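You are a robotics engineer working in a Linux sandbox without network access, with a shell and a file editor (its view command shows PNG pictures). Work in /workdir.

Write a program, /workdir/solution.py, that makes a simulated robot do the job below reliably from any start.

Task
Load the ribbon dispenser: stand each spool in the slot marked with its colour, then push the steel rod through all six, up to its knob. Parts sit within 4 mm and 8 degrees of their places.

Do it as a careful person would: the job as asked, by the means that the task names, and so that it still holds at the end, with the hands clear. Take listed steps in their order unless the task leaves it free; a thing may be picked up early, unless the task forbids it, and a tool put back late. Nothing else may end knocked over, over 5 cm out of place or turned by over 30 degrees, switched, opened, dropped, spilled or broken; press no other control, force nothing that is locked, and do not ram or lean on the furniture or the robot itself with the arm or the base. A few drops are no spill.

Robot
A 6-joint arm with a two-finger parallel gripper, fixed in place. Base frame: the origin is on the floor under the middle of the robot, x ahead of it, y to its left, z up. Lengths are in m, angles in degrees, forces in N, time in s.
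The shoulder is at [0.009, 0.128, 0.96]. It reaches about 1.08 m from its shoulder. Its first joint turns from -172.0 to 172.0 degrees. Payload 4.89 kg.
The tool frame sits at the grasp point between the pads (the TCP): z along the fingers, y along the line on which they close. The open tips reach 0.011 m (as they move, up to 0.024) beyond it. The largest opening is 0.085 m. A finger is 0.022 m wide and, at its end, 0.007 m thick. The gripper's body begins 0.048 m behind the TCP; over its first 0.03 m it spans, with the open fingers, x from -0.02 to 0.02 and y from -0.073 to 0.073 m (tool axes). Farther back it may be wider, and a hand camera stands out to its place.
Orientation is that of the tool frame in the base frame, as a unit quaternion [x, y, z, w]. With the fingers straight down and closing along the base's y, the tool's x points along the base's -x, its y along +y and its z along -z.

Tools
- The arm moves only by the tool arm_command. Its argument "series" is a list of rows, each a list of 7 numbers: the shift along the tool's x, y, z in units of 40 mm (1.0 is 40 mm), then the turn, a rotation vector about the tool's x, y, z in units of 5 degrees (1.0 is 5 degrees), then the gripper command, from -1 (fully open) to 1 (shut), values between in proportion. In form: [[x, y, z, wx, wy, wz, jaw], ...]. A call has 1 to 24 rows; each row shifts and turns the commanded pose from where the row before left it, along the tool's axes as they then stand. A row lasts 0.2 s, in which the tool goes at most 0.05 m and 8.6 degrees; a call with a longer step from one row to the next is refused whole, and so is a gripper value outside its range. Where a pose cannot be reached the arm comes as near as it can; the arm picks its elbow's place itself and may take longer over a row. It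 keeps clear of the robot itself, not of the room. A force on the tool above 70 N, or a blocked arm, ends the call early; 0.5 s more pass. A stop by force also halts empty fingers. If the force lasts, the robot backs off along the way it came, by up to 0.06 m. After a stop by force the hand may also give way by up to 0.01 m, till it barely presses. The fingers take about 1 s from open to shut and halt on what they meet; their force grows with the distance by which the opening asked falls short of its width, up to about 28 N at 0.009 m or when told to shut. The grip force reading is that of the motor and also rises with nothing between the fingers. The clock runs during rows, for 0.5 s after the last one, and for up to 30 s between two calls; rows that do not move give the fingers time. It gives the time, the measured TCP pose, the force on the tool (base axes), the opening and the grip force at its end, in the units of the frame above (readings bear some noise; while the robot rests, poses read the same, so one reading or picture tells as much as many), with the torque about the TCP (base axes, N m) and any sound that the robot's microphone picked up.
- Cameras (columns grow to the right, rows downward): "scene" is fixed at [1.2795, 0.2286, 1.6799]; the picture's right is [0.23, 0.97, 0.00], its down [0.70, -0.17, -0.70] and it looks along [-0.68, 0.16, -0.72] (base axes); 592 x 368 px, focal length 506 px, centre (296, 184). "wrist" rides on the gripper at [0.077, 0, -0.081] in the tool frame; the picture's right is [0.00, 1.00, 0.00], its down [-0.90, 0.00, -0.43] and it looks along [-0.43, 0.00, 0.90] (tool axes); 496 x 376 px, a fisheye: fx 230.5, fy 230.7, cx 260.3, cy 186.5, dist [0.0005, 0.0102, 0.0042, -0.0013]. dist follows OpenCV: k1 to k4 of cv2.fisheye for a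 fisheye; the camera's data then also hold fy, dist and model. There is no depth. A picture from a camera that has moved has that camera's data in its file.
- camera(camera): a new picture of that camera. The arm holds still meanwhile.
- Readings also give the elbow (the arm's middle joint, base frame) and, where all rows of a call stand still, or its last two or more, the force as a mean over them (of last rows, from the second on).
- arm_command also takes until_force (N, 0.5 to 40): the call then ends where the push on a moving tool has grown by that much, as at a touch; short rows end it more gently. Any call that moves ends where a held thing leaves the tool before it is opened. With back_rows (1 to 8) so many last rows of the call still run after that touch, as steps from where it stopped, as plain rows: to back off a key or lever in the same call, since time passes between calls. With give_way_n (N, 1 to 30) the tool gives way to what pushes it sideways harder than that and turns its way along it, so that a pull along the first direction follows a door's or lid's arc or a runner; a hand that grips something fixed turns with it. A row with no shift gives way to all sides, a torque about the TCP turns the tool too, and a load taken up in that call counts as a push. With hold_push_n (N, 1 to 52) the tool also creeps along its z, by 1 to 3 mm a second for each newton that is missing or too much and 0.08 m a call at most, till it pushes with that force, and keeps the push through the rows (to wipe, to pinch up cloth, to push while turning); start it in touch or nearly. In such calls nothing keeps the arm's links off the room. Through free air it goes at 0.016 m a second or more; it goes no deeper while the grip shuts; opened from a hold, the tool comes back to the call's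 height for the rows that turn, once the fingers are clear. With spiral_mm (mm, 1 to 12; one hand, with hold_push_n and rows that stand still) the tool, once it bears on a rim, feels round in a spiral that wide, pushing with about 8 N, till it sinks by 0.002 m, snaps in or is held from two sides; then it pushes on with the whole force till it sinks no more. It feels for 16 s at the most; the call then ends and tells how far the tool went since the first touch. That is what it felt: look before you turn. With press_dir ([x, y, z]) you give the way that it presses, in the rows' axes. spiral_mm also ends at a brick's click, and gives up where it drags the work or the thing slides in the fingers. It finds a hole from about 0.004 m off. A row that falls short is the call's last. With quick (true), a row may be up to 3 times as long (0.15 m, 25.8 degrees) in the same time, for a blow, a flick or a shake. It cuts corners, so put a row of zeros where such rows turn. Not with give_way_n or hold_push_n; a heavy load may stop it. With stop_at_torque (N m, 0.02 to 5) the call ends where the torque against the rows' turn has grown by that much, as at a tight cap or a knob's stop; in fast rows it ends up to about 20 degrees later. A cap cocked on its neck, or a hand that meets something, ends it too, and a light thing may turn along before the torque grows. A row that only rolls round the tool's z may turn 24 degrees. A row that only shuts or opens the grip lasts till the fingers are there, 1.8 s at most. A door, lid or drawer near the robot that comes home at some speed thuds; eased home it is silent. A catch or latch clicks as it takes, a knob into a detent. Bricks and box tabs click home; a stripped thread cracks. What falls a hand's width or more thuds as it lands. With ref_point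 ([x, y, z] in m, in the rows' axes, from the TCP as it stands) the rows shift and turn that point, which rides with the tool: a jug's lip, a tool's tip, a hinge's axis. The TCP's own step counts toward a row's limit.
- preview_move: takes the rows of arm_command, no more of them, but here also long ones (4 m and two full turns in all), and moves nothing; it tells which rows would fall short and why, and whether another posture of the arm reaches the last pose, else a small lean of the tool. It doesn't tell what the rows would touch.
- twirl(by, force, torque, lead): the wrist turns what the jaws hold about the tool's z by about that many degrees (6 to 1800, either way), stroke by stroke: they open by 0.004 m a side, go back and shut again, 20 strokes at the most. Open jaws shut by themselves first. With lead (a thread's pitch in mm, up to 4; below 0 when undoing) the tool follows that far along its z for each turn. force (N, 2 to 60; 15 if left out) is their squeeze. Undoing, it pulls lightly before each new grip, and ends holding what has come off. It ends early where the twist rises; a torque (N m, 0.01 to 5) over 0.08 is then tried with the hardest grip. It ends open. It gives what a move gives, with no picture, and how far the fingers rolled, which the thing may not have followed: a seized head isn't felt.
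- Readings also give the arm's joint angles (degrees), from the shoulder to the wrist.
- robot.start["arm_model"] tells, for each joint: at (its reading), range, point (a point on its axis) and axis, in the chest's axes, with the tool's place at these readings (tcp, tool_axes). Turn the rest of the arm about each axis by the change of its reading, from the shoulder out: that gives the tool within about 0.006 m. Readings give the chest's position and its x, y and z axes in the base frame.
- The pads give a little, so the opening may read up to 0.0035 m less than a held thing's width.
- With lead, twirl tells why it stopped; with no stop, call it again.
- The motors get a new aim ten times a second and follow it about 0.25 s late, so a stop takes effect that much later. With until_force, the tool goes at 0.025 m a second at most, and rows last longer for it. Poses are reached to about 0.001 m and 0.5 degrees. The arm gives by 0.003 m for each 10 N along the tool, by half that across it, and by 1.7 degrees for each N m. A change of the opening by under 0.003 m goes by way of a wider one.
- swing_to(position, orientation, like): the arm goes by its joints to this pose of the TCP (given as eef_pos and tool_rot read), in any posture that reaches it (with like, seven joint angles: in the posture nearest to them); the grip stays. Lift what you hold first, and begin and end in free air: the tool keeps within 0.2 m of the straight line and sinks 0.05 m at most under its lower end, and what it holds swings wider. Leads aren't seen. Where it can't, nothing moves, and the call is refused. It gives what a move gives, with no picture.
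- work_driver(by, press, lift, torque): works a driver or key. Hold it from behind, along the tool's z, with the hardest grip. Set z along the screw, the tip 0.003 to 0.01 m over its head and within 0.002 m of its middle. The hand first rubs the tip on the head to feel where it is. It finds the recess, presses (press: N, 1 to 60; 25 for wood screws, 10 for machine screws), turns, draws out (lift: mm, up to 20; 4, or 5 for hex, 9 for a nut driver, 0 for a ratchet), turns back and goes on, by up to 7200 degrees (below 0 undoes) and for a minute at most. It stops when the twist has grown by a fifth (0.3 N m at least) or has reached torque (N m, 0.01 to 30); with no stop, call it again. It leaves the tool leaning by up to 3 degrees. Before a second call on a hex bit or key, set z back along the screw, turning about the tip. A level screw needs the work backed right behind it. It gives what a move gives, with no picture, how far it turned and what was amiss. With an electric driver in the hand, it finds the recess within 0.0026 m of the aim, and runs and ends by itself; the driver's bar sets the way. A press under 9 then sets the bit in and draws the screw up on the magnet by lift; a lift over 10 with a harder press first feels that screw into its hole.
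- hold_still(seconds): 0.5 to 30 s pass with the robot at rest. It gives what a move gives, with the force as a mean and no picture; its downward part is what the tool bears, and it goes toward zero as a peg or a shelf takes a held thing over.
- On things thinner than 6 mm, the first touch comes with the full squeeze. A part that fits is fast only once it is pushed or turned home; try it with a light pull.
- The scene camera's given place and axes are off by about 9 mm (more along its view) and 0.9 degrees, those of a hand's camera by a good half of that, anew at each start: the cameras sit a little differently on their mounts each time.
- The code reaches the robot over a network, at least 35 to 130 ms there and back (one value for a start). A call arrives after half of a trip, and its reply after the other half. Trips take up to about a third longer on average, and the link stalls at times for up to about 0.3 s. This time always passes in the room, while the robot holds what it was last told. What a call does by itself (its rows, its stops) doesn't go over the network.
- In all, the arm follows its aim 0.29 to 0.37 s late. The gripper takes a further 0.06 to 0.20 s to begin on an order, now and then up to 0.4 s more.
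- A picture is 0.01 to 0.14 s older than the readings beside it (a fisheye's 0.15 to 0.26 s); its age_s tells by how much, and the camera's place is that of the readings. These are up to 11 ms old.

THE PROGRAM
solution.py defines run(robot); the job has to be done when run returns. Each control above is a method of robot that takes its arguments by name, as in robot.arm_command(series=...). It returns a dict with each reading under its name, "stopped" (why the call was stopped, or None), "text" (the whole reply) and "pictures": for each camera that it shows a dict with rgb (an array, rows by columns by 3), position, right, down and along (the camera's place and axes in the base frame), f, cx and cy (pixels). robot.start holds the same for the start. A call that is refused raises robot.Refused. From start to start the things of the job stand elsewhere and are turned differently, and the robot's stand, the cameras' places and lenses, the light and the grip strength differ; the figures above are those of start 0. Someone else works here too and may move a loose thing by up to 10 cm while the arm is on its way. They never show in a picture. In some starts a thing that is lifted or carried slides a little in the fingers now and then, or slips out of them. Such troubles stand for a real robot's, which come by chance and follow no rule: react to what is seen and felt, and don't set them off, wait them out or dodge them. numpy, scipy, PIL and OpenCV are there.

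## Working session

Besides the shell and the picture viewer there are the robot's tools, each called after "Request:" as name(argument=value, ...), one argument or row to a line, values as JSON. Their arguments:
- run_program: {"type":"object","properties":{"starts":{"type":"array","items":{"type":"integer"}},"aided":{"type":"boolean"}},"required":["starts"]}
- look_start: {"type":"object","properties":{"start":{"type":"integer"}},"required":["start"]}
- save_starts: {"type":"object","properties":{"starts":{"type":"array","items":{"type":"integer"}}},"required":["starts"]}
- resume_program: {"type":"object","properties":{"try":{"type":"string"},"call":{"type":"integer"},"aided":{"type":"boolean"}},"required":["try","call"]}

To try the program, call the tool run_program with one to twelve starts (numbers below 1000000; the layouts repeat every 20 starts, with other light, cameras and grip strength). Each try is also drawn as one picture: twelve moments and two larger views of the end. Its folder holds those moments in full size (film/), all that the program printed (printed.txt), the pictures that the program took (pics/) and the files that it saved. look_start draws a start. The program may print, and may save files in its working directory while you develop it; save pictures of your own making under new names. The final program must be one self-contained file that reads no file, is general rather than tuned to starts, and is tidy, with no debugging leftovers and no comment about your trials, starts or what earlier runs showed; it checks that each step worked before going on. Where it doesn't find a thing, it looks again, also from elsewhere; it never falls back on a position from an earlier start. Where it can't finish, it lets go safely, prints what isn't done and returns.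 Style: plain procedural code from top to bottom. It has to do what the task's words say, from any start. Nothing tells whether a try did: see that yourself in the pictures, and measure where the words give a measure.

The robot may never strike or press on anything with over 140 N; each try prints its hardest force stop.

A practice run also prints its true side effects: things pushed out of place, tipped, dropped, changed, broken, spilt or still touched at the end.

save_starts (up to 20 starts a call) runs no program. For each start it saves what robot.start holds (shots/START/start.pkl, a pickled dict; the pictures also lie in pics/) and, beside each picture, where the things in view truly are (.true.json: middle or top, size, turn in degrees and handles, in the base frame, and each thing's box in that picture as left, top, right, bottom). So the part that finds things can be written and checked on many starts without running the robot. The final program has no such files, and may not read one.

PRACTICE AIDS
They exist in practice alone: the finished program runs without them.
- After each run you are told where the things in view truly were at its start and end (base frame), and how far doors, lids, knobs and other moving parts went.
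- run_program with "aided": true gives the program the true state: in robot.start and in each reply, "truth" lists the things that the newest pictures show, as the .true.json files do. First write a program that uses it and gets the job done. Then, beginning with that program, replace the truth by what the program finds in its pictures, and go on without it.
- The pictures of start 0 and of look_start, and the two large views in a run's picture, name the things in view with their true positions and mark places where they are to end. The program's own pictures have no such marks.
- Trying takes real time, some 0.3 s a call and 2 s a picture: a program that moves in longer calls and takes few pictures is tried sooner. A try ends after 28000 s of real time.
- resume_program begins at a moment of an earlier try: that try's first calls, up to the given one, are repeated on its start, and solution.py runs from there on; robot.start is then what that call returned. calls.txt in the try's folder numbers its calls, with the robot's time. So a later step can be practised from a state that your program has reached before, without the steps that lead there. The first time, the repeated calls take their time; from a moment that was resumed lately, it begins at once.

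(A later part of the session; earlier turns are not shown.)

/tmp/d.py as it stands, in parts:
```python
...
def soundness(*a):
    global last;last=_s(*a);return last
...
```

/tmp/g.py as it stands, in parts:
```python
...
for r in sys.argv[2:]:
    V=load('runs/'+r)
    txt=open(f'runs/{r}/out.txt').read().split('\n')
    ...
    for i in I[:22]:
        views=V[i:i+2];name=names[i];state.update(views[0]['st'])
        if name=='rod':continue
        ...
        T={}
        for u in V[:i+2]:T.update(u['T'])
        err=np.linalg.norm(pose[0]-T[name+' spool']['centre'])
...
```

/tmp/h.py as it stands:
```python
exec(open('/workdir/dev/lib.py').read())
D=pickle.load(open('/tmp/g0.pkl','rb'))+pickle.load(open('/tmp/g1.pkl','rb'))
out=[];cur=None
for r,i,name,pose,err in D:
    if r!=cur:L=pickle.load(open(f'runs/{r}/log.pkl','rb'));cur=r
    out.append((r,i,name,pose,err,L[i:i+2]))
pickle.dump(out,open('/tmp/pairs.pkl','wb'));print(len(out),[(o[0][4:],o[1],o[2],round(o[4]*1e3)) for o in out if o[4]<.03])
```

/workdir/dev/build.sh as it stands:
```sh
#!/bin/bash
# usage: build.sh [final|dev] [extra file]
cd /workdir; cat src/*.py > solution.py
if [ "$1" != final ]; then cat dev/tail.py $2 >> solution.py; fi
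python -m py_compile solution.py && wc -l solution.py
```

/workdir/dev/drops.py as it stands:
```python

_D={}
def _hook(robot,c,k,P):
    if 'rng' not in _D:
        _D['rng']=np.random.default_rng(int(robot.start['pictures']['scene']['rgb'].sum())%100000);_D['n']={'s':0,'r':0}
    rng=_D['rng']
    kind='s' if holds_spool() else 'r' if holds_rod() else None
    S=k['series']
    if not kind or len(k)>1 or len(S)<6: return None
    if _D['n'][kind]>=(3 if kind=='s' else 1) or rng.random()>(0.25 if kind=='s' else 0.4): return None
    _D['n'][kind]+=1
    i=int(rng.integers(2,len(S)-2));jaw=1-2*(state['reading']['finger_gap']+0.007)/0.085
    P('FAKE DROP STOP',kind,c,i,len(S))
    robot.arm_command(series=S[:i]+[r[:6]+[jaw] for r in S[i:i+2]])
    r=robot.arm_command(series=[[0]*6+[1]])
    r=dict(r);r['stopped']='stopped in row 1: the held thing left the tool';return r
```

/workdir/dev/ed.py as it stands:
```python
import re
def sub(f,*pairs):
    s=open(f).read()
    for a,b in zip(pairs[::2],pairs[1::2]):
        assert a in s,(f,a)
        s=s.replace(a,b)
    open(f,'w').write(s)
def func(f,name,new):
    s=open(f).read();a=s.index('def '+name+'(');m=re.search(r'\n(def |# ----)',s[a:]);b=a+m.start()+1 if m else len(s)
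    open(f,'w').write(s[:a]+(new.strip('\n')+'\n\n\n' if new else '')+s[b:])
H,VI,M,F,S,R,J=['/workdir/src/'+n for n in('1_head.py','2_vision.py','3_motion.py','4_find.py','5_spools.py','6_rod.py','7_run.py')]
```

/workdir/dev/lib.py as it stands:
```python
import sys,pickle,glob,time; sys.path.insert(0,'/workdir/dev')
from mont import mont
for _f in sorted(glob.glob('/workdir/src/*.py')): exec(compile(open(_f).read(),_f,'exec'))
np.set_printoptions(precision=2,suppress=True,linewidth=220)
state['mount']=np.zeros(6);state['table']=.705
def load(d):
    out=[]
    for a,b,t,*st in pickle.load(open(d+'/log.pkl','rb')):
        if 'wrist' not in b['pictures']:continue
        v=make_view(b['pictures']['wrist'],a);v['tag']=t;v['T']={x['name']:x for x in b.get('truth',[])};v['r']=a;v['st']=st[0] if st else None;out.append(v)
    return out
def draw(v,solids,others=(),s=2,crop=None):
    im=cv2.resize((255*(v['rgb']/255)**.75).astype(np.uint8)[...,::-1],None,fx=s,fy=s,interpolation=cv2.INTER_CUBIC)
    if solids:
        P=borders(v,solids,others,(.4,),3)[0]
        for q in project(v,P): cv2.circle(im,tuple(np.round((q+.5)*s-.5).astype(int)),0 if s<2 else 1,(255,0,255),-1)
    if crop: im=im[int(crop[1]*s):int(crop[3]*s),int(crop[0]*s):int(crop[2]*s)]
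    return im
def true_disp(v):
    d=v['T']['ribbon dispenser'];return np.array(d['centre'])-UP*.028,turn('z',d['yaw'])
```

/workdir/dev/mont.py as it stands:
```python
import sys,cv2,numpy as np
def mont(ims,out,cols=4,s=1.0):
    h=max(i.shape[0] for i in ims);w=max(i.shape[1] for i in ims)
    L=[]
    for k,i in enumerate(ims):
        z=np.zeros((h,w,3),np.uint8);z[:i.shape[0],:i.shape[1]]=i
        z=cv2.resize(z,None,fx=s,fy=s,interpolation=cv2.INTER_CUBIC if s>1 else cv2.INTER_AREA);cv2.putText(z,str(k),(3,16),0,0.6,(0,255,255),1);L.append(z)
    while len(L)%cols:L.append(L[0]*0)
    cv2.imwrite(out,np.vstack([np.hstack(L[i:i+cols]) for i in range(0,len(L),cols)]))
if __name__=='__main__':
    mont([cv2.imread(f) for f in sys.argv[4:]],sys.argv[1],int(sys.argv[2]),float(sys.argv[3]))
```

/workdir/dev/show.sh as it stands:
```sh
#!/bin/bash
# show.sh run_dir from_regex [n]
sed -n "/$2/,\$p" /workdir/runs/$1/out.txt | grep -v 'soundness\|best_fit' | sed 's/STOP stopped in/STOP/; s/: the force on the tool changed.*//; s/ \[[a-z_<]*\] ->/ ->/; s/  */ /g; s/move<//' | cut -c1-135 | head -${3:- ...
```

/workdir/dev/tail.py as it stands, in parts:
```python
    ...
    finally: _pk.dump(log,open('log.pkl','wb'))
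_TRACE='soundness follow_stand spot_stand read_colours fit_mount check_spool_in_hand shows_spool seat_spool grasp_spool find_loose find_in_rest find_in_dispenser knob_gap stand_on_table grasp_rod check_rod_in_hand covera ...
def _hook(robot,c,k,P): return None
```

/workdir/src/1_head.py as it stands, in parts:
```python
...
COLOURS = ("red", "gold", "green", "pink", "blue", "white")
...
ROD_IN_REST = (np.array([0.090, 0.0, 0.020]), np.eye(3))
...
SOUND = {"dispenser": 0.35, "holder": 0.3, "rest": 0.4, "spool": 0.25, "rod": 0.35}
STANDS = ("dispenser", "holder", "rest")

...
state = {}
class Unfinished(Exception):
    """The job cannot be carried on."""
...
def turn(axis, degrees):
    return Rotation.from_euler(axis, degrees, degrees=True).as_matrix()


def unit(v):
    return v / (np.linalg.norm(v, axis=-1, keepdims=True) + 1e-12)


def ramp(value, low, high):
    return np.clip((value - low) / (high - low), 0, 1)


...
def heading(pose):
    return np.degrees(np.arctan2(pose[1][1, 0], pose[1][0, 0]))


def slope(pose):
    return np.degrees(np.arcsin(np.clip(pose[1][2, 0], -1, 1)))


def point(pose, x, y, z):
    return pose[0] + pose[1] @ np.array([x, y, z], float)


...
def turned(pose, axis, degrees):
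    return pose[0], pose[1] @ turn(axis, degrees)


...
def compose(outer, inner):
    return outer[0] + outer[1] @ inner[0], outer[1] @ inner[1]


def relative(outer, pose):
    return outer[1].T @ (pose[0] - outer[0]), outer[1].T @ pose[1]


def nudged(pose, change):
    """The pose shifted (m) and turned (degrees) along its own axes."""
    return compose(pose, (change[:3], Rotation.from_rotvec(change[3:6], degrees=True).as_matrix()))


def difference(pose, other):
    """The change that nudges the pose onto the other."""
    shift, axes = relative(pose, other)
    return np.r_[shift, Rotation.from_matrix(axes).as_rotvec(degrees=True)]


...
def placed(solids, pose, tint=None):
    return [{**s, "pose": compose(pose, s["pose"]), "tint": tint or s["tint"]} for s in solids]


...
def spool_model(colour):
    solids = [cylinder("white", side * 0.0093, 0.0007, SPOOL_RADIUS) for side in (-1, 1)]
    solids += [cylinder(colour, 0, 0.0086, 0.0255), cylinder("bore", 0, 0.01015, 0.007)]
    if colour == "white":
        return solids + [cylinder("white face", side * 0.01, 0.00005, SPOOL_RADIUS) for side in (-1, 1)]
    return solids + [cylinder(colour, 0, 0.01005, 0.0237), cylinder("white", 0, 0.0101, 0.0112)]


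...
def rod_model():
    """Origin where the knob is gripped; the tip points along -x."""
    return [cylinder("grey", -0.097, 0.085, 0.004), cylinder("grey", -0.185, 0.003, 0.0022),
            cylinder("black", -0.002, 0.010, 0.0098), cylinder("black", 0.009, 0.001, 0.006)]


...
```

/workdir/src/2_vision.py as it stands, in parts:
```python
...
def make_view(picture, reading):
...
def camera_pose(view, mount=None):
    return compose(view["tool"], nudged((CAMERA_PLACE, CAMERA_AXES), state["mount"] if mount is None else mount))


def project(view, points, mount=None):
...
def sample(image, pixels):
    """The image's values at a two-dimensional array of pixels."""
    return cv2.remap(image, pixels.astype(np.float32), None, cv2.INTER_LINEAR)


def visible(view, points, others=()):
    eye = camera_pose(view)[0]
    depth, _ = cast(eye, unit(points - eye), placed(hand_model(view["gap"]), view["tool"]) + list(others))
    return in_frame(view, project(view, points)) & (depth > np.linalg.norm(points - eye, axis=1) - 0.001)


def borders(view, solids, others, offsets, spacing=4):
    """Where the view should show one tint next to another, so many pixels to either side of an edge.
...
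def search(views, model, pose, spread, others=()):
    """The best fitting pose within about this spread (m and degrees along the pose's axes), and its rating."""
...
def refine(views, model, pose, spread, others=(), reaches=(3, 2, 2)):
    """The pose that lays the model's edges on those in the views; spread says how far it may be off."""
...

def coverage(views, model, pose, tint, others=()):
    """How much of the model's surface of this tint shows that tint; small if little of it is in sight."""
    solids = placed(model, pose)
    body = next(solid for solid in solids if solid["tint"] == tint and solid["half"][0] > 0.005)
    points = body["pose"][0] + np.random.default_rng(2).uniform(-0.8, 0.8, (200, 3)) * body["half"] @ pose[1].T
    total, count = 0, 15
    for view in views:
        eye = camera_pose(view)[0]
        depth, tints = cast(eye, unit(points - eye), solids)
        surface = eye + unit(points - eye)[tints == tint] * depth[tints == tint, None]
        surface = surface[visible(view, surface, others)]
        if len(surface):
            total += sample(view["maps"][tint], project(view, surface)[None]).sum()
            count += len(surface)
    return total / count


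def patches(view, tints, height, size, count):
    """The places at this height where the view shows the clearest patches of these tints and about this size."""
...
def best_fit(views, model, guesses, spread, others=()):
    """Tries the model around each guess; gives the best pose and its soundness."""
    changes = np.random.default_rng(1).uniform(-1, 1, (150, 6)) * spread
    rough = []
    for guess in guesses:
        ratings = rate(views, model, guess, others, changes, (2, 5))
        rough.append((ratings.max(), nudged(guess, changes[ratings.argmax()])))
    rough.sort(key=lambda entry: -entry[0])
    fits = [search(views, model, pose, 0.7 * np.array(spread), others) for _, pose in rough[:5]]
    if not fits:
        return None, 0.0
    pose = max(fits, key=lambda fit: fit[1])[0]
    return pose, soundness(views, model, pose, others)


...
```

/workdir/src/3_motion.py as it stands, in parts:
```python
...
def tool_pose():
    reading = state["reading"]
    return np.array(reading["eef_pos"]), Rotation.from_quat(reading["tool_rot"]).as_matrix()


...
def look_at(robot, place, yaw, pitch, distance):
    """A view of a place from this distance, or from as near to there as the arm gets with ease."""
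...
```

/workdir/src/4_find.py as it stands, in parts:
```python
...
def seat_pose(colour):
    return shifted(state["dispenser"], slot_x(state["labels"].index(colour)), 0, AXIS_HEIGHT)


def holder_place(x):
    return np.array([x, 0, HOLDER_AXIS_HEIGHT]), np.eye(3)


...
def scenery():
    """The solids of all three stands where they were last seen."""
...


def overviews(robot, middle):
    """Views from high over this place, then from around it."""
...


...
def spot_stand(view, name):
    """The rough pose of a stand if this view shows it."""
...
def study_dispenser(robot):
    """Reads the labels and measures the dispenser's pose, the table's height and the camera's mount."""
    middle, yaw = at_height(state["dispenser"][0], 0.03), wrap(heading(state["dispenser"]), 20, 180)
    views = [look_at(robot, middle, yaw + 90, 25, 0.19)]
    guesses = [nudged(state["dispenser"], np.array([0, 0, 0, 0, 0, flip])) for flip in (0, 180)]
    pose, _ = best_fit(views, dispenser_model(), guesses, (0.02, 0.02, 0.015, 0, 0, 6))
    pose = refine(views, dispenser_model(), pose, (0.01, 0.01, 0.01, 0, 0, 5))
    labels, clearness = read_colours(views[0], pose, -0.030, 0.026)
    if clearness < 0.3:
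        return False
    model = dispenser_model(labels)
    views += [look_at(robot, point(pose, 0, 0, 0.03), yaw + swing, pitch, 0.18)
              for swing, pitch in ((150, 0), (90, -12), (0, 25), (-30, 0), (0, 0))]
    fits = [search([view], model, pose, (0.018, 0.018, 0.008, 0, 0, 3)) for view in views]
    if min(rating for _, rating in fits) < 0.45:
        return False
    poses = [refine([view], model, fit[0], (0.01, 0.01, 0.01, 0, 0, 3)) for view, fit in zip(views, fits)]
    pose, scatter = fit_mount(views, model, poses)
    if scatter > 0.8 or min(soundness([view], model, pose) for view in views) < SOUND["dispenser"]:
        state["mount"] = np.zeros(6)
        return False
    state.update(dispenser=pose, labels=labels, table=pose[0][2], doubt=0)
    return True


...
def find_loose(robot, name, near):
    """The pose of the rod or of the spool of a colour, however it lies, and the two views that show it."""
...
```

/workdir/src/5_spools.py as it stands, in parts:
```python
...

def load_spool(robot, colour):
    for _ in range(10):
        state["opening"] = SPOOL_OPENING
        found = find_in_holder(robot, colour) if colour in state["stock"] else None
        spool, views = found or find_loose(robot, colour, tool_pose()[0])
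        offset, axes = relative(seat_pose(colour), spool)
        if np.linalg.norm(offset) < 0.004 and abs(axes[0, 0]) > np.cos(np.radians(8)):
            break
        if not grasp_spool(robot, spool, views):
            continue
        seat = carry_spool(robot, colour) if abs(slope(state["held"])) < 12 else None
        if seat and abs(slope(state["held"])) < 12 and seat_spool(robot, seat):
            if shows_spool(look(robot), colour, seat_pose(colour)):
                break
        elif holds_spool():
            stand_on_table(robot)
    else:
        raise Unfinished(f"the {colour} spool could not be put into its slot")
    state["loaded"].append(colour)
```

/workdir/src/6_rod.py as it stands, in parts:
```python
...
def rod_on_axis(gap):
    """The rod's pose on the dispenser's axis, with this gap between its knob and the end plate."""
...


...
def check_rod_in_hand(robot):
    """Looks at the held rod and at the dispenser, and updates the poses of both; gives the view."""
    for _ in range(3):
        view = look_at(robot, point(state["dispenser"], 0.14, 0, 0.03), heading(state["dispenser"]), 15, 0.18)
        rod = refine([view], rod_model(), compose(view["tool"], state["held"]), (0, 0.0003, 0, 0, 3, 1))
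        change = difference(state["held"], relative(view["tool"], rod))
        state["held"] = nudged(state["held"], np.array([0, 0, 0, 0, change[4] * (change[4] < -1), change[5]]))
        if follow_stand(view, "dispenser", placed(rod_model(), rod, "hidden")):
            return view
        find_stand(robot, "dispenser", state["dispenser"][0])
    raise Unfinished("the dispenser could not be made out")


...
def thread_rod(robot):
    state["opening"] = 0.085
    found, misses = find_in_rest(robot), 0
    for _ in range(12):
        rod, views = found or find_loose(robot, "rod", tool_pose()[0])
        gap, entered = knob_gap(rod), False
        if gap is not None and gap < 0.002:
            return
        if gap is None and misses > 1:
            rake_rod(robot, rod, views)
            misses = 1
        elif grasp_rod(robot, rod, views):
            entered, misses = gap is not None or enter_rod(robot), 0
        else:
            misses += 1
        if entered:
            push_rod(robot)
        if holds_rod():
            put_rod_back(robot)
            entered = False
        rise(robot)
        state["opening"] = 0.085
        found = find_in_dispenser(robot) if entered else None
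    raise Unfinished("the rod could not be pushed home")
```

```bash
cd /workdir && cat >> dev/lib.py <<'E'
def mk(e):
    a,b,t,st=e;v=make_view(b['pictures']['wrist'],a);v['tag']=t;v['T']={x['name']:x for x in b.get('truth',[])};v['r']=a;v['st']=st;return v
def raw(r): return pickle.load(open(f'/workdir/runs/{r}/log.pkl','rb'))
def truth_at(L,i):
    T={}
    for e in L[:i+1]:T.update({x['name']:x for x in e[1].get('truth',[])})
    return T
E
sed -i "s|V=load('runs/'+r)|L=raw(r)|; s|views=V\[i:i+2\]|views=[mk(e) for e in L[i:i+2]]|; s|for u in V\[:i+2\]:T.update(u\['T'\])|T=truth_at(L,i+1)|" /tmp/g.py
export OMP_NUM_THREADS=1; python /tmp/g.py /tmp/g0.pkl 017_start23 017_start21 017_start38 012_start15; python /tmp/h.py
cat > /tmp/k.py <<'E'
exec(open('/workdir/dev/lib.py').read())
def support(view,model,pose,others):
    points,step,left,right=borders(view,placed(model,pose),others,(1.0,),3)
    if len(points)<5:return 0
    px=project(view,points);n=unit(project(view,points+step)-px)[:,None];t=n[...,::-1]*(1,-1)
    line=px[:,None]+np.linspace(-1,1,5)[:,None]*n
    im=np.log(view['rgb']+10)
    a=np.linalg.norm(sample(im,line+n)-sample(im,line-n),axis=-1);b=np.linalg.norm(sample(im,line+t)-sample(im,line-t),axis=-1)
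    return (ramp(a,.04,.12)*ramp(a/(b+1e-4),2,4)).max(1).sum()/(len(points)+10)
ims=[]
for r,i,name,pose,err,E in pickle.load(open('/tmp/pairs.pkl','rb')):
    views=[mk(e) for e in E];state.update(views[0]['st']);m=spool_model(name)
    s=soundness(views,m,pose,scenery());sp=[support(v,m,pose,scenery()) for v in views]
    if err<.03 or s>.15 or min(sp)>.45:
        print(r,i,name,f"err{err*1e3:4.0f} s{s:.2f} cov{coverage(views,m,pose,name,scenery()):.2f}",np.array(sp),'z',round(pose[0][2]*1e3-705),round(slope(pose)))
        if name=='white' and s>.22 or err<.03 and name=='white':
            row=[]
            for v in views:
                c=np.clip(project(v,pose[0]).astype(int),50,(446,326));row.append(draw(v,placed(m,pose),scenery(),s=1.5,crop=(c[0]-50,c[1]-50,c[0]+50,c[1]+50))[:149,:149])
            ims.append(np.vstack(row))
cv2.imwrite('/tmp/a.png',np.hstack(ims[:10]))
E
python /tmp/k.py
```

```text
58 [('start38', 26, 'blue', 1), ('start15', 21, 'red', 0), ('start15', 31, 'red', 1), ('start27', 18, 'white', 1), ('start27', 33, 'white', 28), ('start32', 14, 'red', 1), ('start32', 17, 'red', 1), ('start32', 35, 'blue', 0), ('start35', 14, 'red', 1), ('start35', 23, 'green', 0), ('start35', 29, 'pink', 1)]
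017_start23 10 white err 170 s0.20 cov0.41 [0.52 0.35] z 51 -22
017_start23 36 white err  33 s0.23 cov0.06 [0.23 0.51] z 31 -25
017_start23 38 white err 317 s0.30 cov0.56 [0.42 0.39] z 52 -17
017_start23 41 white err 311 s0.28 cov0.63 [0.37 0.36] z 39 7
017_start23 44 white err 428 s0.15 cov0.93 [0.29 0.27] z 13 45
017_start23 49 white err 174 s0.20 cov0.37 [0.62 0.29] z 40 -25
017_start23 52 white err 209 s0.23 cov0.86 [0.51 0.33] z 29 -12
017_start23 54 white err  36 s0.46 cov0.11 [0.48 0.52] z -2 -58
017_start23 63 white err  88 s0.20 cov0.30 [0.15 0.29] z 82 -2
017_start38 26 blue err   1 s0.68 cov0.78 [0.87 0.83] z 32 0
012_start15 13 red err 306 s0.39 cov0.00 [0.43 0.49] z 7 -64
012_start15 16 red err 303 s0.45 cov0.00 [0.6  0.53] z 0 -39
012_start15 19 red err 310 s0.27 cov0.02 [0.43 0.39] z 15 -60
012_start15 21 red err   0 s0.63 cov0.86 [0.88 0.88] z 29 -90
012_start15 29 red err 139 s0.31 cov0.09 [0.21 0.57] z 22 -53
012_start15 31 red err   1 s0.57 cov0.88 [0.81 0.9 ] z 28 -1
017_start27 13 white err 142 s0.25 cov0.88 [0.33 0.55] z 37 3
017_start27 15 white err 277 s0.26 cov0.01 [0.49 0.47] z 64 -12
017_start27 18 white err   1 s0.44 cov0.95 [0.85 0.79] z 30 0
017_start27 26 white err 406 s0.21 cov0.94 [0.38 0.33] z 20 5
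017_start27 30 white err 171 s0.24 cov0.29 [0.4  0.29] z 12 -64
017_start27 33 white err  28 s0.32 cov0.11 [0.48 0.  ] z 8 -55
017_start27 38 white err 151 s0.00 cov0.00 [0.62 0.47] z -12 41
017_start27 41 white err 180 s0.18 cov0.69 [0.43 0.29] z 18 5
017_start27 45 white err 397 s0.24 cov0.37 [0.43 0.46] z 13 12
017_start27 48 white err 337 s0.22 cov0.43 [0.58 0.22] z 100 -55
017_start27 57 white err 233 s0.29 cov0.93 [0.28 0.51] z 76 -1
017_start27 60 white err 165 s0.25 cov0.90 [0.31 0.5 ] z 39 -1
017_start32 14 red err   1 s0.55 cov0.86 [0.78 0.84] z 31 0
017_start32 17 red err   1 s0.55 cov0.87 [0.77 0.85] z 31 0
017_start32 35 blue err   0 s0.55 cov0.81 [0.84 0.86] z 31 -1
017_start35 14 red err   1 s0.55 cov0.85 [0.77 0.8 ] z 32 0
017_start35 23 green err   0 s0.49 cov0.75 [0.78 0.8 ] z 31 0
017_start35 29 pink err   1 s0.59 cov0.89 [0.77 0.75] z 31 0
```

View /tmp/a.png

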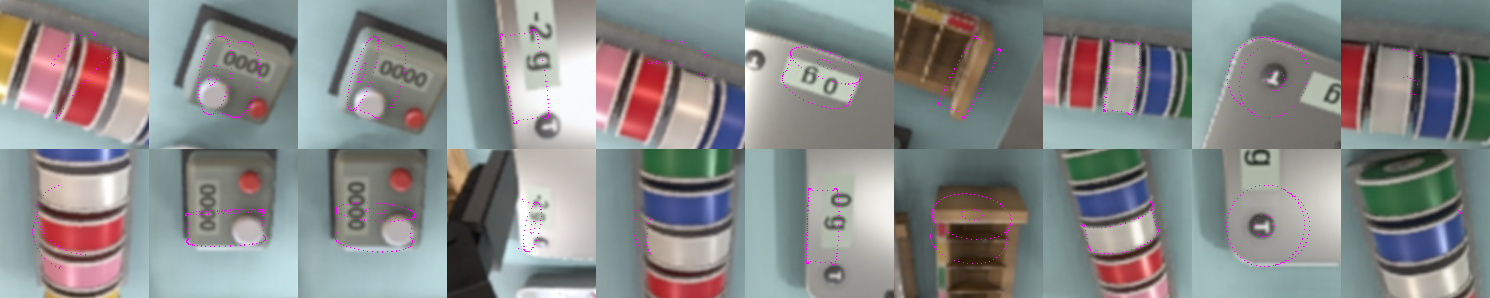

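```bash
cd /workdir && cat > /tmp/e.py <<'E'
exec(open('/workdir/dev/ed.py').read())
sub(VI,'def coverage(','''def support(view, model, pose, others=()):
    """The share of the model's edges along which the view has an edge too, whatever its tints."""
    points, step, _, _ = borders(view, placed(model, pose), others, (1,), spacing=3)
    if not len(points):
        return 0.0
    pixels, image = project(view, points), np.log(view["rgb"] + 10)
    normals = unit(project(view, points + step) - pixels)[:, None]
    line = pixels[:, None] + np.linspace(-1, 1, 5)[:, None] * normals
    across, along = (np.linalg.norm(sample(image, line + way) - sample(image, line - way), axis=-1)
                     for way in (normals, normals[..., ::-1] * (1, -1)))
    return (ramp(across, 0.04, 0.12) * ramp(across / (along + 1e-4), 2, 4)).max(1).sum() / (len(points) + 10)


def coverage(''','''(150, 6)) * spread
''','''(150, 6)) * spread
    changes[0] = 0
''')
E
python /tmp/e.py; cat > /tmp/k2.py <<'E'
exec(open('/workdir/dev/lib.py').read())
import re
for r in '012_start4 013_start3 013_start7 015_start7 017_start32 017_start35 017_start38'.split():
    L=raw(r);n=0
    for l in open(f'runs/{r}/out.txt'):
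        m=re.match(r'PIC (\d+)',l)
        if m:i=int(m.group(1))
        m=re.match(r'  find_loose\(rod\).*-> \(<\[(.*)\] (\S+) (\S+)>',l)
        if m and n<4:
            n+=1
            p=np.array(m.group(1).split(),float)/1e3,turn('z',float(m.group(2)))@turn('y',-float(m.group(3)))
            V=[mk(e) for e in L[i-1:i+1]];state.update(V[0]['st'])
            print(r,i,p[0]*1e3,(point(p,-.0893,0,0)-truth_at(L,i)['steel rod']['centre'])*1e3,f"{soundness(V,rod_model(),p,scenery()):.2f}",np.array([support(v,rod_model(),p,scenery()) for v in V]))
E
OMP_NUM_THREADS=1 python /tmp/k2.py; dev/show.sh 016_start14 'find_in_rest' 60 | grep -v 'coverage\|look_at\|spool' | sed -n '7,36p'
```

```text
012_start4 34 [535.8 395.8 725.3] [ 0.23  0.71 -0.17] 0.70 [0.7  0.87]
012_start4 38 [536.1 397.4 725.1] [ 0.53  0.31 -0.52] 0.70 [0.7  0.85]
012_start4 42 [535.8 396.7 725.2] [ 0.42  0.36 -0.11] 0.70 [0.73 0.86]
012_start4 46 [536.  396.7 725. ] [ 0.63  0.36 -0.62] 0.70 [0.72 0.86]
013_start3 39 [529.2 506.4 727. ] [-0.31  0.59  1.22] 0.56 [0.74 0.84]
013_start3 48 [528.  506.6 727.5] [-0.56  1.26  0.63] 0.57 [0.74 0.84]
013_start3 57 [528.8 507.2 728. ] [-0.74  0.86  0.51] 0.57 [0.74 0.84]
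013_start3 65 [362.4 581.9 717.3] [-0.03  0.32 -0.52] 0.70 [0.85 0.8 ]
013_start7 31 [380.2 553.2 717.6] [0.05 1.22 0.93] 0.54 [0.75 0.84]
013_start7 34 [380.2 552.8 715.1] [-0.01  1.14 -0.17] 0.61 [0.76 0.85]
013_start7 37 [380.  553.1 717.3] [-0.16  1.12  0.78] 0.59 [0.79 0.86]
013_start7 40 [380.3 553.2 718.6] [0.17 1.38 1.62] 0.51 [0.76 0.84]
015_start7 2 [380.  553.  718.2] [-0.15  1.02  1.53] 0.55 [0.74 0.86]
015_start7 5 [380.1 552.9 715.1] [-0.1   1.24 -0.48] 0.61 [0.77 0.85]
015_start7 8 [380.8 552.1 713.7] [ 0.59  0.59 -1.57] 0.61 [0.79 0.84]
015_start7 11 [416.3 550.6 713.5] [ 0.12  1.09 -2.4 ] 0.49 [0.83 0.85]
017_start35 41 [415.9 400.5 724.7] [ 0.71 -0.86  0.01] 0.76 [0.81 0.88]
t251.6 lower<grip n21 [359.8 342.4 738.7] err[ 0.6 0.4 -0.5] F[-0.17, -0.01, -0.05] gap29.6 
t252.9 set_opening<grip<grasp_rod n1 [359.8 342.5 738.9] err F[0.07, 0.07, 0.51] gap19.6 
 grip() -> True 0.0s <[ 0.6 -0. 13.7] 179.9 0.1>
 grasp_rod() -> True 0.0s 
t256.1 rise<enter_rod n12 [358.8 342.7 819.4] err[-0.4 0.7 -0.8] F[0.04, -0.06, -0.81] gap19.6 
 TRUE steel rod [0.37, 0.444, 0.829] -143.0 105 tool [89.8 -0.1 13.9]
 follow_stand(dispenser) -> True 0.5s <[300.8 451.4 705.2] -6.9 0.0>
 check_rod_in_hand() -> {} 0.5s <[ 0.6 0. 13.7] 179.1 0.1>
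 choose_hand() -> (<[584.8 417.3 759.9] 172.2 -0.1>, <[584.2 417.3 746.2] -6.9 0.0>) 0.0s 
t262.4 travel<lower n11 [584.9 418. 819.2] err[ 0.1 0.7 -1. ] F[0.14, -0.12, -0.83] gap19.6 
t266.4 lower<enter_rod n16 [584.5 418.1 759.3] err[-0.3 0.8 -0.6] F[0.04, -0.24, -0.96] gap19.6 
t269.4 enter_rod<thread_rod n16 [570.7 419.8 760. ] err[ 7.8 -0.2 0.1] F[-0.1, -1.8, -0.8] gap19.6 STOP row 12
t272.0 enter_rod<thread_rod n8 [583.9 417.2 759.1] err[-0.9 -0.1 -0.8] F[-0.31, 0.12, -0.66] gap19.6 
t275.1 rise<enter_rod n11 [583.7 416.9 819.1] err[-0.6 -0.4 -1.1] F[0.07, -0.05, -1.0] gap19.6 
 follow_stand(dispenser) -> True 0.5s <[300.7 451.2 705.2] -6.8 0.0>
 check_rod_in_hand() -> {} 0.5s <[ 0.6 0. 13.7] 179.1 0.1>
 choose_hand() -> (<[585.1 417.1 759.9] 172.3 1.7>, <[584.2 417.1 746.2] -6.8 0.0>) 0.0s 
t281.3 travel<lower n11 [585.2 417. 819.7] err[ 0.1 -0.1 -0.5] F[0.33, -0.1, -0.98] gap19.6 
t285.3 lower<enter_rod n16 [584.2 416.7 759.7] err[-0.9 -0.4 -0.2] F[0.03, 0.09, -1.16] gap19.6 
t287.6 enter_rod<thread_rod n16 [575.2 417.8 759.6] err[11.9 -1.9 -0.3] F[0.5, -1.2, -1.7] gap19.6 STOP row 8
t289.8 enter_rod<thread_rod n7 [584.8 417. 760. ] err[-0.3 -0.1 0.1] F[0.24, -0.22, -0.73] gap19.6 
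t292.8 rise<enter_rod n11 [585.9 417.2 820.2] err[0.9 0.1 0. ] F[0.18, -0.13, -0.86] gap19.6 
 follow_stand(dispenser) -> True 0.5s <[300.6 451.1 705.2] -6.9 0.0>
 check_rod_in_hand() -> {} 0.5s <[ 0.6 0. 13.7] 179.2 -1.1>
 choose_hand() -> (<[584.5 417. 759.9] 172.3 -0.7>, <[584.1 417. 746.2] -6.9 0.0>) 0.0s 
t299.0 travel<lower n11 [585.1 418.2 820.6] err[0.6 1.2 0.4] F[0.34, 0.11, -0.65] gap19.6 
t303.0 lower<enter_rod n16 [584.5 417.1 760. ] err[0. 0.1 0.1] F[-0.23, 0.11, -0.73] gap19.6 
t307.0 enter_rod<thread_rod n16 [562.4 419.5 760.1] err[-0.2 -0.1 0.2] F[0.19, -1.52, 0.28] gap19.6 
 enter_rod() -> True 1.7s 
t308.4 push_rod<thread_rod n3 [561.7 419.6 760.9] err[-0.6 -0.1 1. ] F[0.11, -1.5, -0.07] gap19.6 
```

```bash
cd /workdir && for d in runs/01[3467]*; do echo -n "${d#runs/}:"; grep 'check_rod_in_hand() ' $d/out.txt | head -1 | sed 's/.*\] //; s/>//' | tr '\n' ' '; done; echo; cat > /tmp/m.py <<'E'
exec(open('/workdir/dev/lib.py').read())
for r in ['016_start14','013_start4','016_start13']:
    L=raw(r);print(r,[e[2].split('<')[-1][:7] for e in L[:10]],L[12][3]['mount']*[1e3,1e3,1e3,1,1,1],heading(L[12][3]['dispenser']))
    T=truth_at(L,27);d=np.subtract(T['white spool']['centre'],T['red spool']['centre']);print(np.degrees(np.arctan2(d[1],d[0])))
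E
python /tmp/m.py
```

```text
013_start10:-179.5 -1.1 013_start11:-180.0 11.9 013_start3:-179.7 23.9 013_start4:-179.5 -0.0 013_start6:-179.8 -0.2 013_start7:014_start0:179.9 -0.1 014_start2:-180.0 -0.1 014_start3:-179.7 23.9 014_start5:-180.0 0.0 014_start7:179.9 -3.5 014_start8:-179.8 -0.2 016_start12:179.9 0.0 016_start13:-179.7 -0.2 016_start14:179.1 0.1 016_start16:179.7 -1.1 016_start17:179.6 -0.0 016_start18:-179.9 0.0 016_start19:179.8 -0.9 016_start9:-179.4 -0.2 017_start21:179.9 -4.2 017_start23:017_start27:017_start32:-179.9 -0.1 017_start35:-179.7 -0.8 017_start38:179.8 -3.2 
016_start14 ['overvie', 'overvie', 'study_d', 'study_d', 'study_d', 'study_d', 'study_d', 'study_d', 'inspect', 'load_sp'] [-4.27  0.5  -2.61 -0.6   0.47 -0.3 ] -6.826421886470814
-7.450249068656188
013_start4 ['overvie', 'study_d', 'study_d', 'study_d', 'study_d', 'study_d', 'study_d', 'inspect', 'load_sp', 'load_sp'] [-3.24 -1.67  0.25  0.3   0.45  0.47] 1.3814558154450025
1.762391023660514
016_start13 ['overvie', 'study_d', 'study_d', 'study_d', 'study_d', 'study_d', 'study_d', 'inspect', 'load_sp', 'load_sp'] [-0.13  1.91 -5.33  0.01  0.02  0.1 ] 28.026923660073923
28.1506885881749
```

```bash
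cd /workdir && cat > /tmp/e.py <<'E'
exec(open('/workdir/dev/ed.py').read())
sub(R,'''        change = difference(state["held"], relative(view["tool"], rod))
        state["held"] = nudged(state["held"], np.array([0, 0, 0, 0, change[4] * (change[4] < -1), change[5]]))
''','''        sag = -difference(state["held"], relative(view["tool"], rod))[4]
        if sag > 1.3:
            state["held"] = turned(state["held"], "y", -sag)
''','"""Looks at the held rod and at the dispenser, and updates the poses of both; gives the view."""','"""Looks whether the held rod has sagged and where the dispenser is; gives the view."""')
sub(F,'''    views += [look_at(robot, point(pose, 0, 0, 0.03), yaw + swing, pitch, 0.18)
              for swing, pitch in ((150, 0), (90, -12), (0, 25), (-30, 0), (0, 0))]
''','''    views += [look_at(robot, point(pose, x, y, 0.03), yaw + swing, pitch, 0.18) for x, y, swing, pitch in (
        (0, 0, 150, 0), (0.09, 0, 90, -12), (-0.09, 0, 90, 5), (0, 0, 0, 25), (0, 0.08, -30, 0), (0, -0.08, 0, 0))]
''')
func(F,'find_loose','''def find_loose(robot, name, likely):
    """The pose of the rod or of the spool of a colour, however it lies, and the two views that show it.

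    It is sought at the likely poses and wherever its tint shows, beginning under the hand.
    """
    if name == "rod":
        model, tint, size, middle = rod_model(), "black", 0.025, -0.05
        attitudes = [(yaw, 0) for yaw in range(0, 360, 12)]
        heights, spread = (0.012, 0.04, 0.07), np.array([0.008, 0.008, 0.014, 0, 16, 7])
    else:
        model, tint, size, middle = spool_model(name), name, 0.045, 0
        attitudes = [(0, 90)] + [(yaw, 0) for yaw in range(0, 180, 30)] + [(yaw, 45) for yaw in range(0, 360, 45)]
        heights, spread = (0.012, 0.03, 0.05, 0.07), np.array([0.011, 0.011, 0.011, 0, 22, 20])
    turns, others = [turn("z", yaw) @ turn("y", tilt) for yaw, tilt in attitudes], scenery()

    def fit(views, guesses):
        guesses = [guess for guess in guesses if visible(views[0], guess[0][None])[0]]
        if not guesses:
            return None, 0
        pose, _ = best_fit(views, model, guesses, spread, others)
        pose = refine(views, model, search(views, model, pose, spread / 3, others)[0], spread / 3, others)
        if pose[0][2] < state["table"] + 0.005 - 0.015 * (len(views) == 1):
            return None, 0
        return pose, (min(support(view, model, pose, others) for view in views)
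                      * ramp(coverage(views, model, pose, tint, others), 0.2, 0.45)
                      * ramp(soundness(views, model, pose, others), 0.05, 0.25))

    for view in overviews(robot, tool_pose()[0]):
        eye = camera_pose(view)[0]
        leads = [fit([view], likely)] + [
            fit([view], [(place + (eye - place) * (height - 0.03) / (eye - place)[2], axes)
                         for height in heights for axes in turns])
            for place in patches(view, (tint,), state["table"] + 0.03, size, 10)]
        for lead, merit in sorted(leads, key=lambda entry: -entry[1])[:3]:
            if merit < LEAST_SUPPORT / 2:
                break
            views = [look_at(robot, point(lead, middle, 0, 0), yaw, 0, 0.22) for yaw in (110, 0)]
            way = unit(eye - lead[0])
            pose, merit = fit(views, [(lead[0] + way * nearer, axes)
                                      for nearer in (-0.03, -0.015, 0, 0.015, 0.03) for axes in [lead[1]] + turns])
            if merit > LEAST_SUPPORT:
                return pose, views
    raise Unfinished("the rod was not found" if name == "rod" else f"the {name} spool was not found")''')
sub(H,'STANDS = (','''# The least share of its edges that a loose thing must show.
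LEAST_SUPPORT = 0.62
STANDS = (''')
sub(S,'''find_loose(robot, colour, tool_pose()[0])''','''find_loose(robot, colour, empty_places())''','def load_spool(','''def empty_places():
    """The poses of spools in the empty slots of the holder and of the dispenser."""
    return ([compose(state["holder"], holder_place(x)) for x in map(slot_x, range(6))
             if x not in state["stock"].values()]
            + [seat_pose(colour) for colour in COLOURS if colour not in state["loaded"]])


def load_spool(''')
sub(R,'find_loose(robot, "rod", tool_pose()[0])','find_loose(robot, "rod", [compose(state["rest"], ROD_IN_REST), rod_on_axis(0)])')
sub('/workdir/dev/tail.py'," coverage "," "," best_fit rake"," rake")
E
python /tmp/e.py
cat > /tmp/n.py <<'E'
# offline: lead ranking in overviews
exec(open('/workdir/dev/lib.py').read())
import re
class Stop(Exception):pass
_sorted=sorted
def sorted(x,key=None):
    r=_sorted(x,key=key)
    if sys._getframe(1).f_code.co_name=='find_loose': raise Stop(r)
    return r
for r in sys.argv[1:]:
    L=raw(r);names={};pend=[]
    for l in open(f'runs/{r}/out.txt'):
        m=re.match(r'PIC (\d+) look<look_at<overviews',l)
        if m:pend.append(int(m.group(1)))
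        if 'spot_stand(' in l: pend=[]
        m=re.match(r'  find_loose\((\w+)\)',l)
        if m:
            for p in pend[:2]:names[p]=m.group(1)
            pend=[]
    for i,name in list(names.items())[:4]:
        v=mk(L[i]);state.update(v['st']);state['reading']=v['r'];overviews=lambda *a:[v];t=time.time()
        try:find_loose(None,name,[compose(state["rest"], ROD_IN_REST), rod_on_axis(0)] if name=='rod' else empty_places())
        except Stop as e:leads=e.args[0]
        c=truth_at(L,i)['steel rod' if name=='rod' else name+' spool']['centre']
        print(r,i,name,f'{time.time()-t:.0f}s',' '.join(f"{m:.2f}@{np.linalg.norm(point(p,-.089*(name=='rod'),0,0)-c)*1e3:.0f}" for p,m in leads[:4] if p),flush=True)
E
export OMP_NUM_THREADS=1; python /tmp/n.py 017_start23 017_start32 012_start6 > /tmp/c0.txt 2>&1 & python /tmp/n.py 017_start27 017_start35 012_start15 015_start7 > /tmp/c1.txt 2>&1; wait; cat /tmp/c0.txt /tmp/c1.txt
```

```text
017_start23 9 white 29s 0.80@3 0.77@216 0.15@423 0.01@498
017_start23 12 white 27s 0.80@11 0.47@353 0.31@284 0.14@345
017_start23 19 white 31s 0.74@15 0.36@203 0.28@194 0.27@123
017_start23 27 white 31s 0.81@1 0.50@304 0.35@454 0.02@303
017_start32 13 red 6s 0.79@7 0.77@4 0.00@350
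017_start32 16 red 6s 0.83@2 0.80@5 0.00@337
017_start32 31 blue 6s 0.00@28 0.00@587
017_start32 32 blue 6s 0.74@3 0.63@27 0.00@186
017_start27 10 white 29s 0.84@2 0.44@534 0.41@120 0.18@272
017_start27 17 white 30s 0.49@515 0.48@587 0.36@331 0.07@486
017_start27 20 white 32s 0.85@1 0.26@512 0.20@162 0.00@403
017_start27 25 white 27s 0.71@2 0.56@190 0.39@644 0.19@294
017_start35 12 red 7s 0.71@3 0.48@19 0.41@308
017_start35 13 red 14s 0.67@2 0.00@229
017_start35 22 green 4s 0.82@10 0.78@4
017_start35 28 pink 7s 0.79@4 0.73@4 0.00@266
012_start15 12 red 7s 0.57@11 0.00@6 0.00@306
012_start15 15 red 13s 0.44@41 0.24@367 0.00@21 0.00@381
012_start15 18 red 8s 0.79@22 0.79@22 0.14@373 0.00@389
012_start15 25 red 9s 0.79@2 0.00@145 0.00@277 0.00@163
015_start7 0 rod 23s 0.69@7 0.41@231 0.35@281 0.26@308
015_start7 3 rod 21s 0.68@8 0.67@1 0.62@78 0.54@114
015_start7 6 rod 26s 0.66@8 0.41@76 0.39@154 0.31@104
015_start7 9 rod 28s 0.70@6 0.51@55 0.42@412 0.36@286
```

```bash
cd /workdir && python - <<'E'
exec(open('/workdir/dev/ed.py').read())
sub('/workdir/dev/drops.py',"    if _D['n'][kind]>=(3 if kind=='s' else 1) or rng.random()>(0.25 if kind=='s' else 0.4): return None\n",
"    if 'rise' in c or _D['n'][kind]>=(2 if kind=='s' else 1) or (_D['n'][kind] and rng.random()>0.3): return None\n")
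E
dev/build.sh dev dev/drops.py; rm -rf runs/00[2-46-9]* runs/01[01]*; df -h . | tail -1
```

```text
1278 solution.py
/dev/vda        252G  3.2G   79G   4% /
```

Request:
run_program(
  starts=[23,27,29,33,36],
  aided=true,
)

```text
start 23: the program ran to its end; ended at 864 s after 249 calls; force stops 0; side effects: none; picture: runs/018_start23/film.png
truly, at the start (base frame, m): ribbon dispenser middle [0.546, 0.608, 0.733], turned 7.0 degrees; red spool middle [0.686, 0.499, 0.736], turned -90.0 degrees; gold spool middle [0.738, 0.499, 0.736], turned -90.0 degrees; green spool middle [0.608, 0.499, 0.736], turned -90.0 degrees; pink spool middle [0.712, 0.499, 0.736], turned -90.0 degrees; blue spool middle [0.634, 0.499, 0.736], turned -90.0 degrees; white spool middle [0.66, 0.499, 0.736], turned -90.0 degrees; steel rod middle [0.442, 0.495, 0.725], turned -83.0 degrees; spool holder middle [0.673, 0.498, 0.714], turned 0.0 degrees; rod rest middle [0.441, 0.494, 0.716], turned 7.0 degrees
truly, at the end (base frame, m): ribbon dispenser middle [0.546, 0.608, 0.733], turned 7.0 degrees; red spool middle [0.482, 0.601, 0.746], turned 97.0 degrees; gold spool middle [0.507, 0.604, 0.746], turned -83.0 degrees; green spool middle [0.532, 0.606, 0.746], turned -83.0 degrees; pink spool middle [0.559, 0.609, 0.746], turned 96.0 degrees; blue spool middle [0.585, 0.613, 0.746], turned -83.0 degrees; white spool middle [0.61, 0.615, 0.746], turned -84.0 degrees; steel rod middle [0.559, 0.61, 0.745], turned -83.0 degrees; kitchen scale tare button middle [0.69, 0.694, 0.724], slid to -0.0 (shut 0.0, open 0.002); spool holder middle [0.673, 0.5, 0.714], turned 0.0 degrees; kitchen scale middle [0.635, 0.78, 0.714], turned 0.0 degrees; tally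 counter count key middle [0.444, 0.742, 0.755], slid to -0.0 (shut 0.0, open 0.005); tally counter middle [0.43, 0.73, 0.728], turned 180.0 degrees; tally counter clear key middle [0.41, 0.742, 0.755], slid to -0.0 (shut 0.0, open 0.005); gold elastic cord middle [0.824, 0.752, 0.71]; rod rest middle [0.441, 0.494, 0.716], turned 7.0 degrees
truly, parts that move: tally counter clear key slides from 0 (shut) to 5 (open) mm: -0 at the start, -0 to -0 on the way, -0 at the end; tally counter count key slides from 0 (shut) to 5 (open) mm: -0 at the start, -0 to -0 on the way, -0 at the end; kitchen scale tare button slides from 0 (shut) to 2 (open) mm: -0 at the start, -0 to -0 on the way, -0 at the end
Done: six spools stand in their slots and the rod is in up to its knob.

start 27: the program ran to its end; ended at 348 s after 73 calls; force stops 0; side effects: none; picture: runs/018_start27/film.png
truly, at the start (base frame, m): ribbon dispenser middle [0.293, 0.598, 0.733], turned -1.0 degrees; red spool middle [0.508, 0.544, 0.736], turned -77.0 degrees; gold spool middle [0.559, 0.556, 0.736], turned -77.0 degrees; green spool middle [0.432, 0.527, 0.736], turned -77.0 degrees; pink spool middle [0.533, 0.55, 0.736], turned -77.0 degrees; blue spool middle [0.457, 0.532, 0.736], turned -77.0 degrees; white spool middle [0.483, 0.538, 0.736], turned -77.0 degrees; steel rod middle [0.288, 0.527, 0.725], turned -89.0 degrees
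truly, at the end (base frame, m): ribbon dispenser middle [0.293, 0.598, 0.733], turned -1.0 degrees; red spool middle [0.508, 0.544, 0.736], turned -77.0 degrees; gold spool middle [0.559, 0.556, 0.736], turned -77.0 degrees; green spool middle [0.432, 0.527, 0.736], turned -77.0 degrees; pink spool middle [0.533, 0.55, 0.736], turned -77.0 degrees; blue spool middle [0.457, 0.533, 0.736], turned -77.0 degrees; white spool middle [0.437, 0.591, 0.715], turned -176.0 degrees; steel rod middle [0.288, 0.527, 0.725], turned -89.0 degrees; tally counter count key middle [0.294, 0.742, 0.755], slid to -0.0 (shut 0.0, open 0.005); tally counter clear key middle [0.26, 0.742, 0.755], slid to -0.0 (shut 0.0, open 0.005); tally counter middle [0.28, 0.73, 0.728], turned 180.0 degrees; small dish middle [0.28, 0.86, 0.718], turned 180.0 degrees; kitchen scale middle [0.485, 0.78, 0.714], turned 0.0 degrees; kitchen scale tare button middle [0.54, 0.694, 0.724], slid to -0.0 (shut 0.0, open 0.002); toy axle middle [0.385, 0.95, 0.71], turned 180.0 degrees; toy axle middle [0.415, 0.95, 0.71], turned 180.0 degrees
truly, parts that move: tally counter count key slides from 0 (shut) to 5 (open) mm: -0 at the start, -0 to -0 on the way, -0 at the end; tally counter clear key slides from 0 (shut) to 5 (open) mm: -0 at the start, -0 to -0 on the way, -0 at the end; kitchen scale tare button slides from 0 (shut) to 2 (open) mm: -0 at the start, -0 to -0 on the way, -0 at the end
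Not done (the white spool was not found). Not in place: red spool, gold spool, green spool, pink spool, blue spool, white spool, rod.

start 29: the program ran to its end; ended at 764 s after 234 calls; force stops 0; side effects: none; picture: runs/018_start29/film.png
truly, at the start (base frame, m): ribbon dispenser middle [0.345, 0.545, 0.733], turned 1.0 degrees; red spool middle [0.642, 0.598, 0.736], turned -94.0 degrees; gold spool middle [0.693, 0.594, 0.736], turned -94.0 degrees; green spool middle [0.564, 0.604, 0.736], turned -94.0 degrees; pink spool middle [0.668, 0.596, 0.736], turned -94.0 degrees; blue spool middle [0.59, 0.602, 0.736], turned -94.0 degrees; white spool middle [0.616, 0.6, 0.736], turned -94.0 degrees; steel rod middle [0.371, 0.449, 0.725], turned -97.0 degrees; tally counter clear key middle [0.31, 0.742, 0.755], slid to -0.0 (shut 0.0, open 0.005)
truly, at the end (base frame, m): ribbon dispenser middle [0.344, 0.545, 0.733], turned 1.0 degrees; red spool middle [0.28, 0.543, 0.746], turned 92.0 degrees; gold spool middle [0.305, 0.543, 0.746], turned 91.0 degrees; green spool middle [0.332, 0.546, 0.746], turned -89.0 degrees; pink spool middle [0.358, 0.546, 0.746], turned -89.0 degrees; blue spool middle [0.384, 0.547, 0.746], turned -89.0 degrees; white spool middle [0.409, 0.548, 0.746], turned -89.0 degrees; steel rod middle [0.358, 0.545, 0.745], turned 91.0 degrees; rod rest middle [0.369, 0.448, 0.716], turned -7.0 degrees; tally counter count key middle [0.344, 0.742, 0.755], slid to -0.0 (shut 0.0, open 0.005); tally counter clear key middle [0.31, 0.742, 0.755], slid to -0.0 (shut 0.0, open 0.005); tally counter middle [0.33, 0.73, 0.728], turned 180.0 degrees; kitchen scale tare button middle [0.59, 0.694, 0.724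], slid to -0.0 (shut 0.0, open 0.002); spool holder middle [0.628, 0.6, 0.714], turned -5.0 degrees; kitchen scale middle [0.535, 0.78, 0.714], turned 0.0 degrees; small dish middle [0.33, 0.86, 0.718], turned 180.0 degrees
truly, parts that move: tally counter clear key slides from 0 (shut) to 5 (open) mm: -0 at the start, -0 to -0 on the way, -0 at the end; tally counter count key slides from 0 (shut) to 5 (open) mm: -0 at the start, -0 to -0 on the way, -0 at the end; kitchen scale tare button slides from 0 (shut) to 2 (open) mm: -0 at the start, -0 to -0 on the way, -0 at the end
Done: six spools stand in their slots and the rod is in up to its knob.

start 33: the program ran to its end; ended at 239 s after 84 calls; force stops 0; side effects: none; picture: runs/018_start33/film.png
truly, at the start (base frame, m): ribbon dispenser middle [0.402, 0.482, 0.733], turned 28.0 degrees; red spool middle [0.69, 0.449, 0.736], turned -91.0 degrees; gold spool middle [0.742, 0.448, 0.736], turned -91.0 degrees; green spool middle [0.612, 0.45, 0.736], turned -91.0 degrees; pink spool middle [0.716, 0.448, 0.736], turned -91.0 degrees; blue spool middle [0.638, 0.449, 0.736], turned -91.0 degrees; white spool middle [0.664, 0.449, 0.736], turned -91.0 degrees; steel rod middle [0.384, 0.358, 0.725], turned -98.0 degrees; tally counter clear key middle [0.36, 0.642, 0.755], slid to -0.0 (shut 0.0, open 0.005); tally counter count key middle [0.394, 0.642, 0.755], slid to -0.0 (shut 0.0, open 0.005); tally counter middle [0.38, 0.63, 0.728], turned 180.0 degrees; small dish middle [0.38, 0.76, 0.718], turned 180.0 degrees; marker cap middle [0.37, 0.86, 0.714], turned 150.0 degrees
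truly, at the end (base frame, m): ribbon dispenser middle [0.402, 0.482, 0.733], turned 28.0 degrees; red spool middle [0.344, 0.452, 0.746], turned -62.0 degrees; gold spool middle [0.368, 0.464, 0.746], turned -62.0 degrees; green spool middle [0.612, 0.45, 0.736], turned -91.0 degrees; pink spool middle [0.716, 0.448, 0.736], turned -91.0 degrees; blue spool middle [0.638, 0.449, 0.736], turned -91.0 degrees; white spool middle [0.46, 0.513, 0.746], turned -62.0 degrees; steel rod middle [0.384, 0.358, 0.725], turned -98.0 degrees; tally counter clear key middle [0.36, 0.642, 0.755], slid to -0.0 (shut 0.0, open 0.005); tally counter count key middle [0.394, 0.642, 0.755], slid to -0.0 (shut 0.0, open 0.005); tally counter middle [0.38, 0.63, 0.728], turned 180.0 degrees; small dish middle [0.38, 0.76, 0.718], turned 180.0 degrees; marker cap middle [0.37, 0.86, 0.714], turned 150.0 degrees; kitchen scale middle [0.585, 0.68, 0.714], turned 0.0 degrees; toy axle middle [0.485, 0.85, 0.71], turned 180.0 degrees; toy axle middle [0.515, 0.85, 0.71], turned 180.0 degrees
truly, parts that move: tally counter clear key slides from 0 (shut) to 5 (open) mm: -0 at the start, -0 to -0 on the way, -0 at the end; tally counter count key slides from 0 (shut) to 5 (open) mm: -0 at the start, -0 to -0 on the way, -0 at the end; kitchen scale tare button slides from 0 (shut) to 2 (open) mm: -0 at the start, -0 to -0 on the way, -0 at the end
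Not done (the gold spool was not found). Not in place: gold spool, green spool, pink spool, blue spool, rod.

start 36: the program ran to its end; ended at 466 s after 159 calls; force stops 0; side effects: none; picture: runs/018_start36/film.png
truly, at the start (base frame, m): ribbon dispenser middle [0.286, 0.637, 0.733], turned -15.0 degrees; red spool middle [0.572, 0.56, 0.736], turned -116.0 degrees; gold spool middle [0.619, 0.537, 0.736], turned -116.0 degrees; green spool middle [0.502, 0.594, 0.736], turned -116.0 degrees; pink spool middle [0.596, 0.548, 0.736], turned -116.0 degrees; blue spool middle [0.526, 0.583, 0.736], turned -116.0 degrees; white spool middle [0.549, 0.571, 0.736], turned -116.0 degrees; steel rod middle [0.346, 0.522, 0.725], turned -103.0 degrees; tally counter count key middle [0.294, 0.792, 0.755], slid to -0.0 (shut 0.0, open 0.005); tally counter middle [0.28, 0.78, 0.728], turned 180.0 degrees
truly, at the end (base frame, m): ribbon dispenser middle [0.282, 0.637, 0.733], turned -15.0 degrees; red spool middle [0.221, 0.655, 0.746], turned -105.0 degrees; gold spool middle [0.246, 0.648, 0.746], turned -105.0 degrees; green spool middle [0.27, 0.642, 0.746], turned -105.0 degrees; pink spool middle [0.296, 0.634, 0.746], turned -105.0 degrees; blue spool middle [0.321, 0.628, 0.746], turned -105.0 degrees; white spool middle [0.344, 0.621, 0.746], turned -105.0 degrees; steel rod middle [0.295, 0.634, 0.745], turned 75.0 degrees; rod rest middle [0.344, 0.521, 0.716], turned -13.0 degrees; tally counter count key middle [0.294, 0.792, 0.755], slid to -0.0 (shut 0.0, open 0.005); tally counter middle [0.28, 0.78, 0.728], turned 180.0 degrees; kitchen scale tare button middle [0.54, 0.744, 0.724], slid to -0.0 (shut 0.0,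 open 0.002); spool holder middle [0.561, 0.565, 0.714], turned -26.0 degrees; kitchen scale middle [0.485, 0.83, 0.714], turned 0.0 degrees; small dish middle [0.28, 0.91, 0.718], turned 180.0 degrees; gold elastic cord middle [0.674, 0.802, 0.71]
truly, parts that move: tally counter count key slides from 0 (shut) to 5 (open) mm: -0 at the start, -0 to -0 on the way, -0 at the end; kitchen scale tare button slides from 0 (shut) to 2 (open) mm: -0 at the start, -0 to -0 on the way, -0 at the end; tally counter clear key slides from 0 (shut) to 5 (open) mm: -0 at the start, -0 to -0 on the way, -0 at the end
Done: six spools stand in their slots and the rod is in up to its knob.
```

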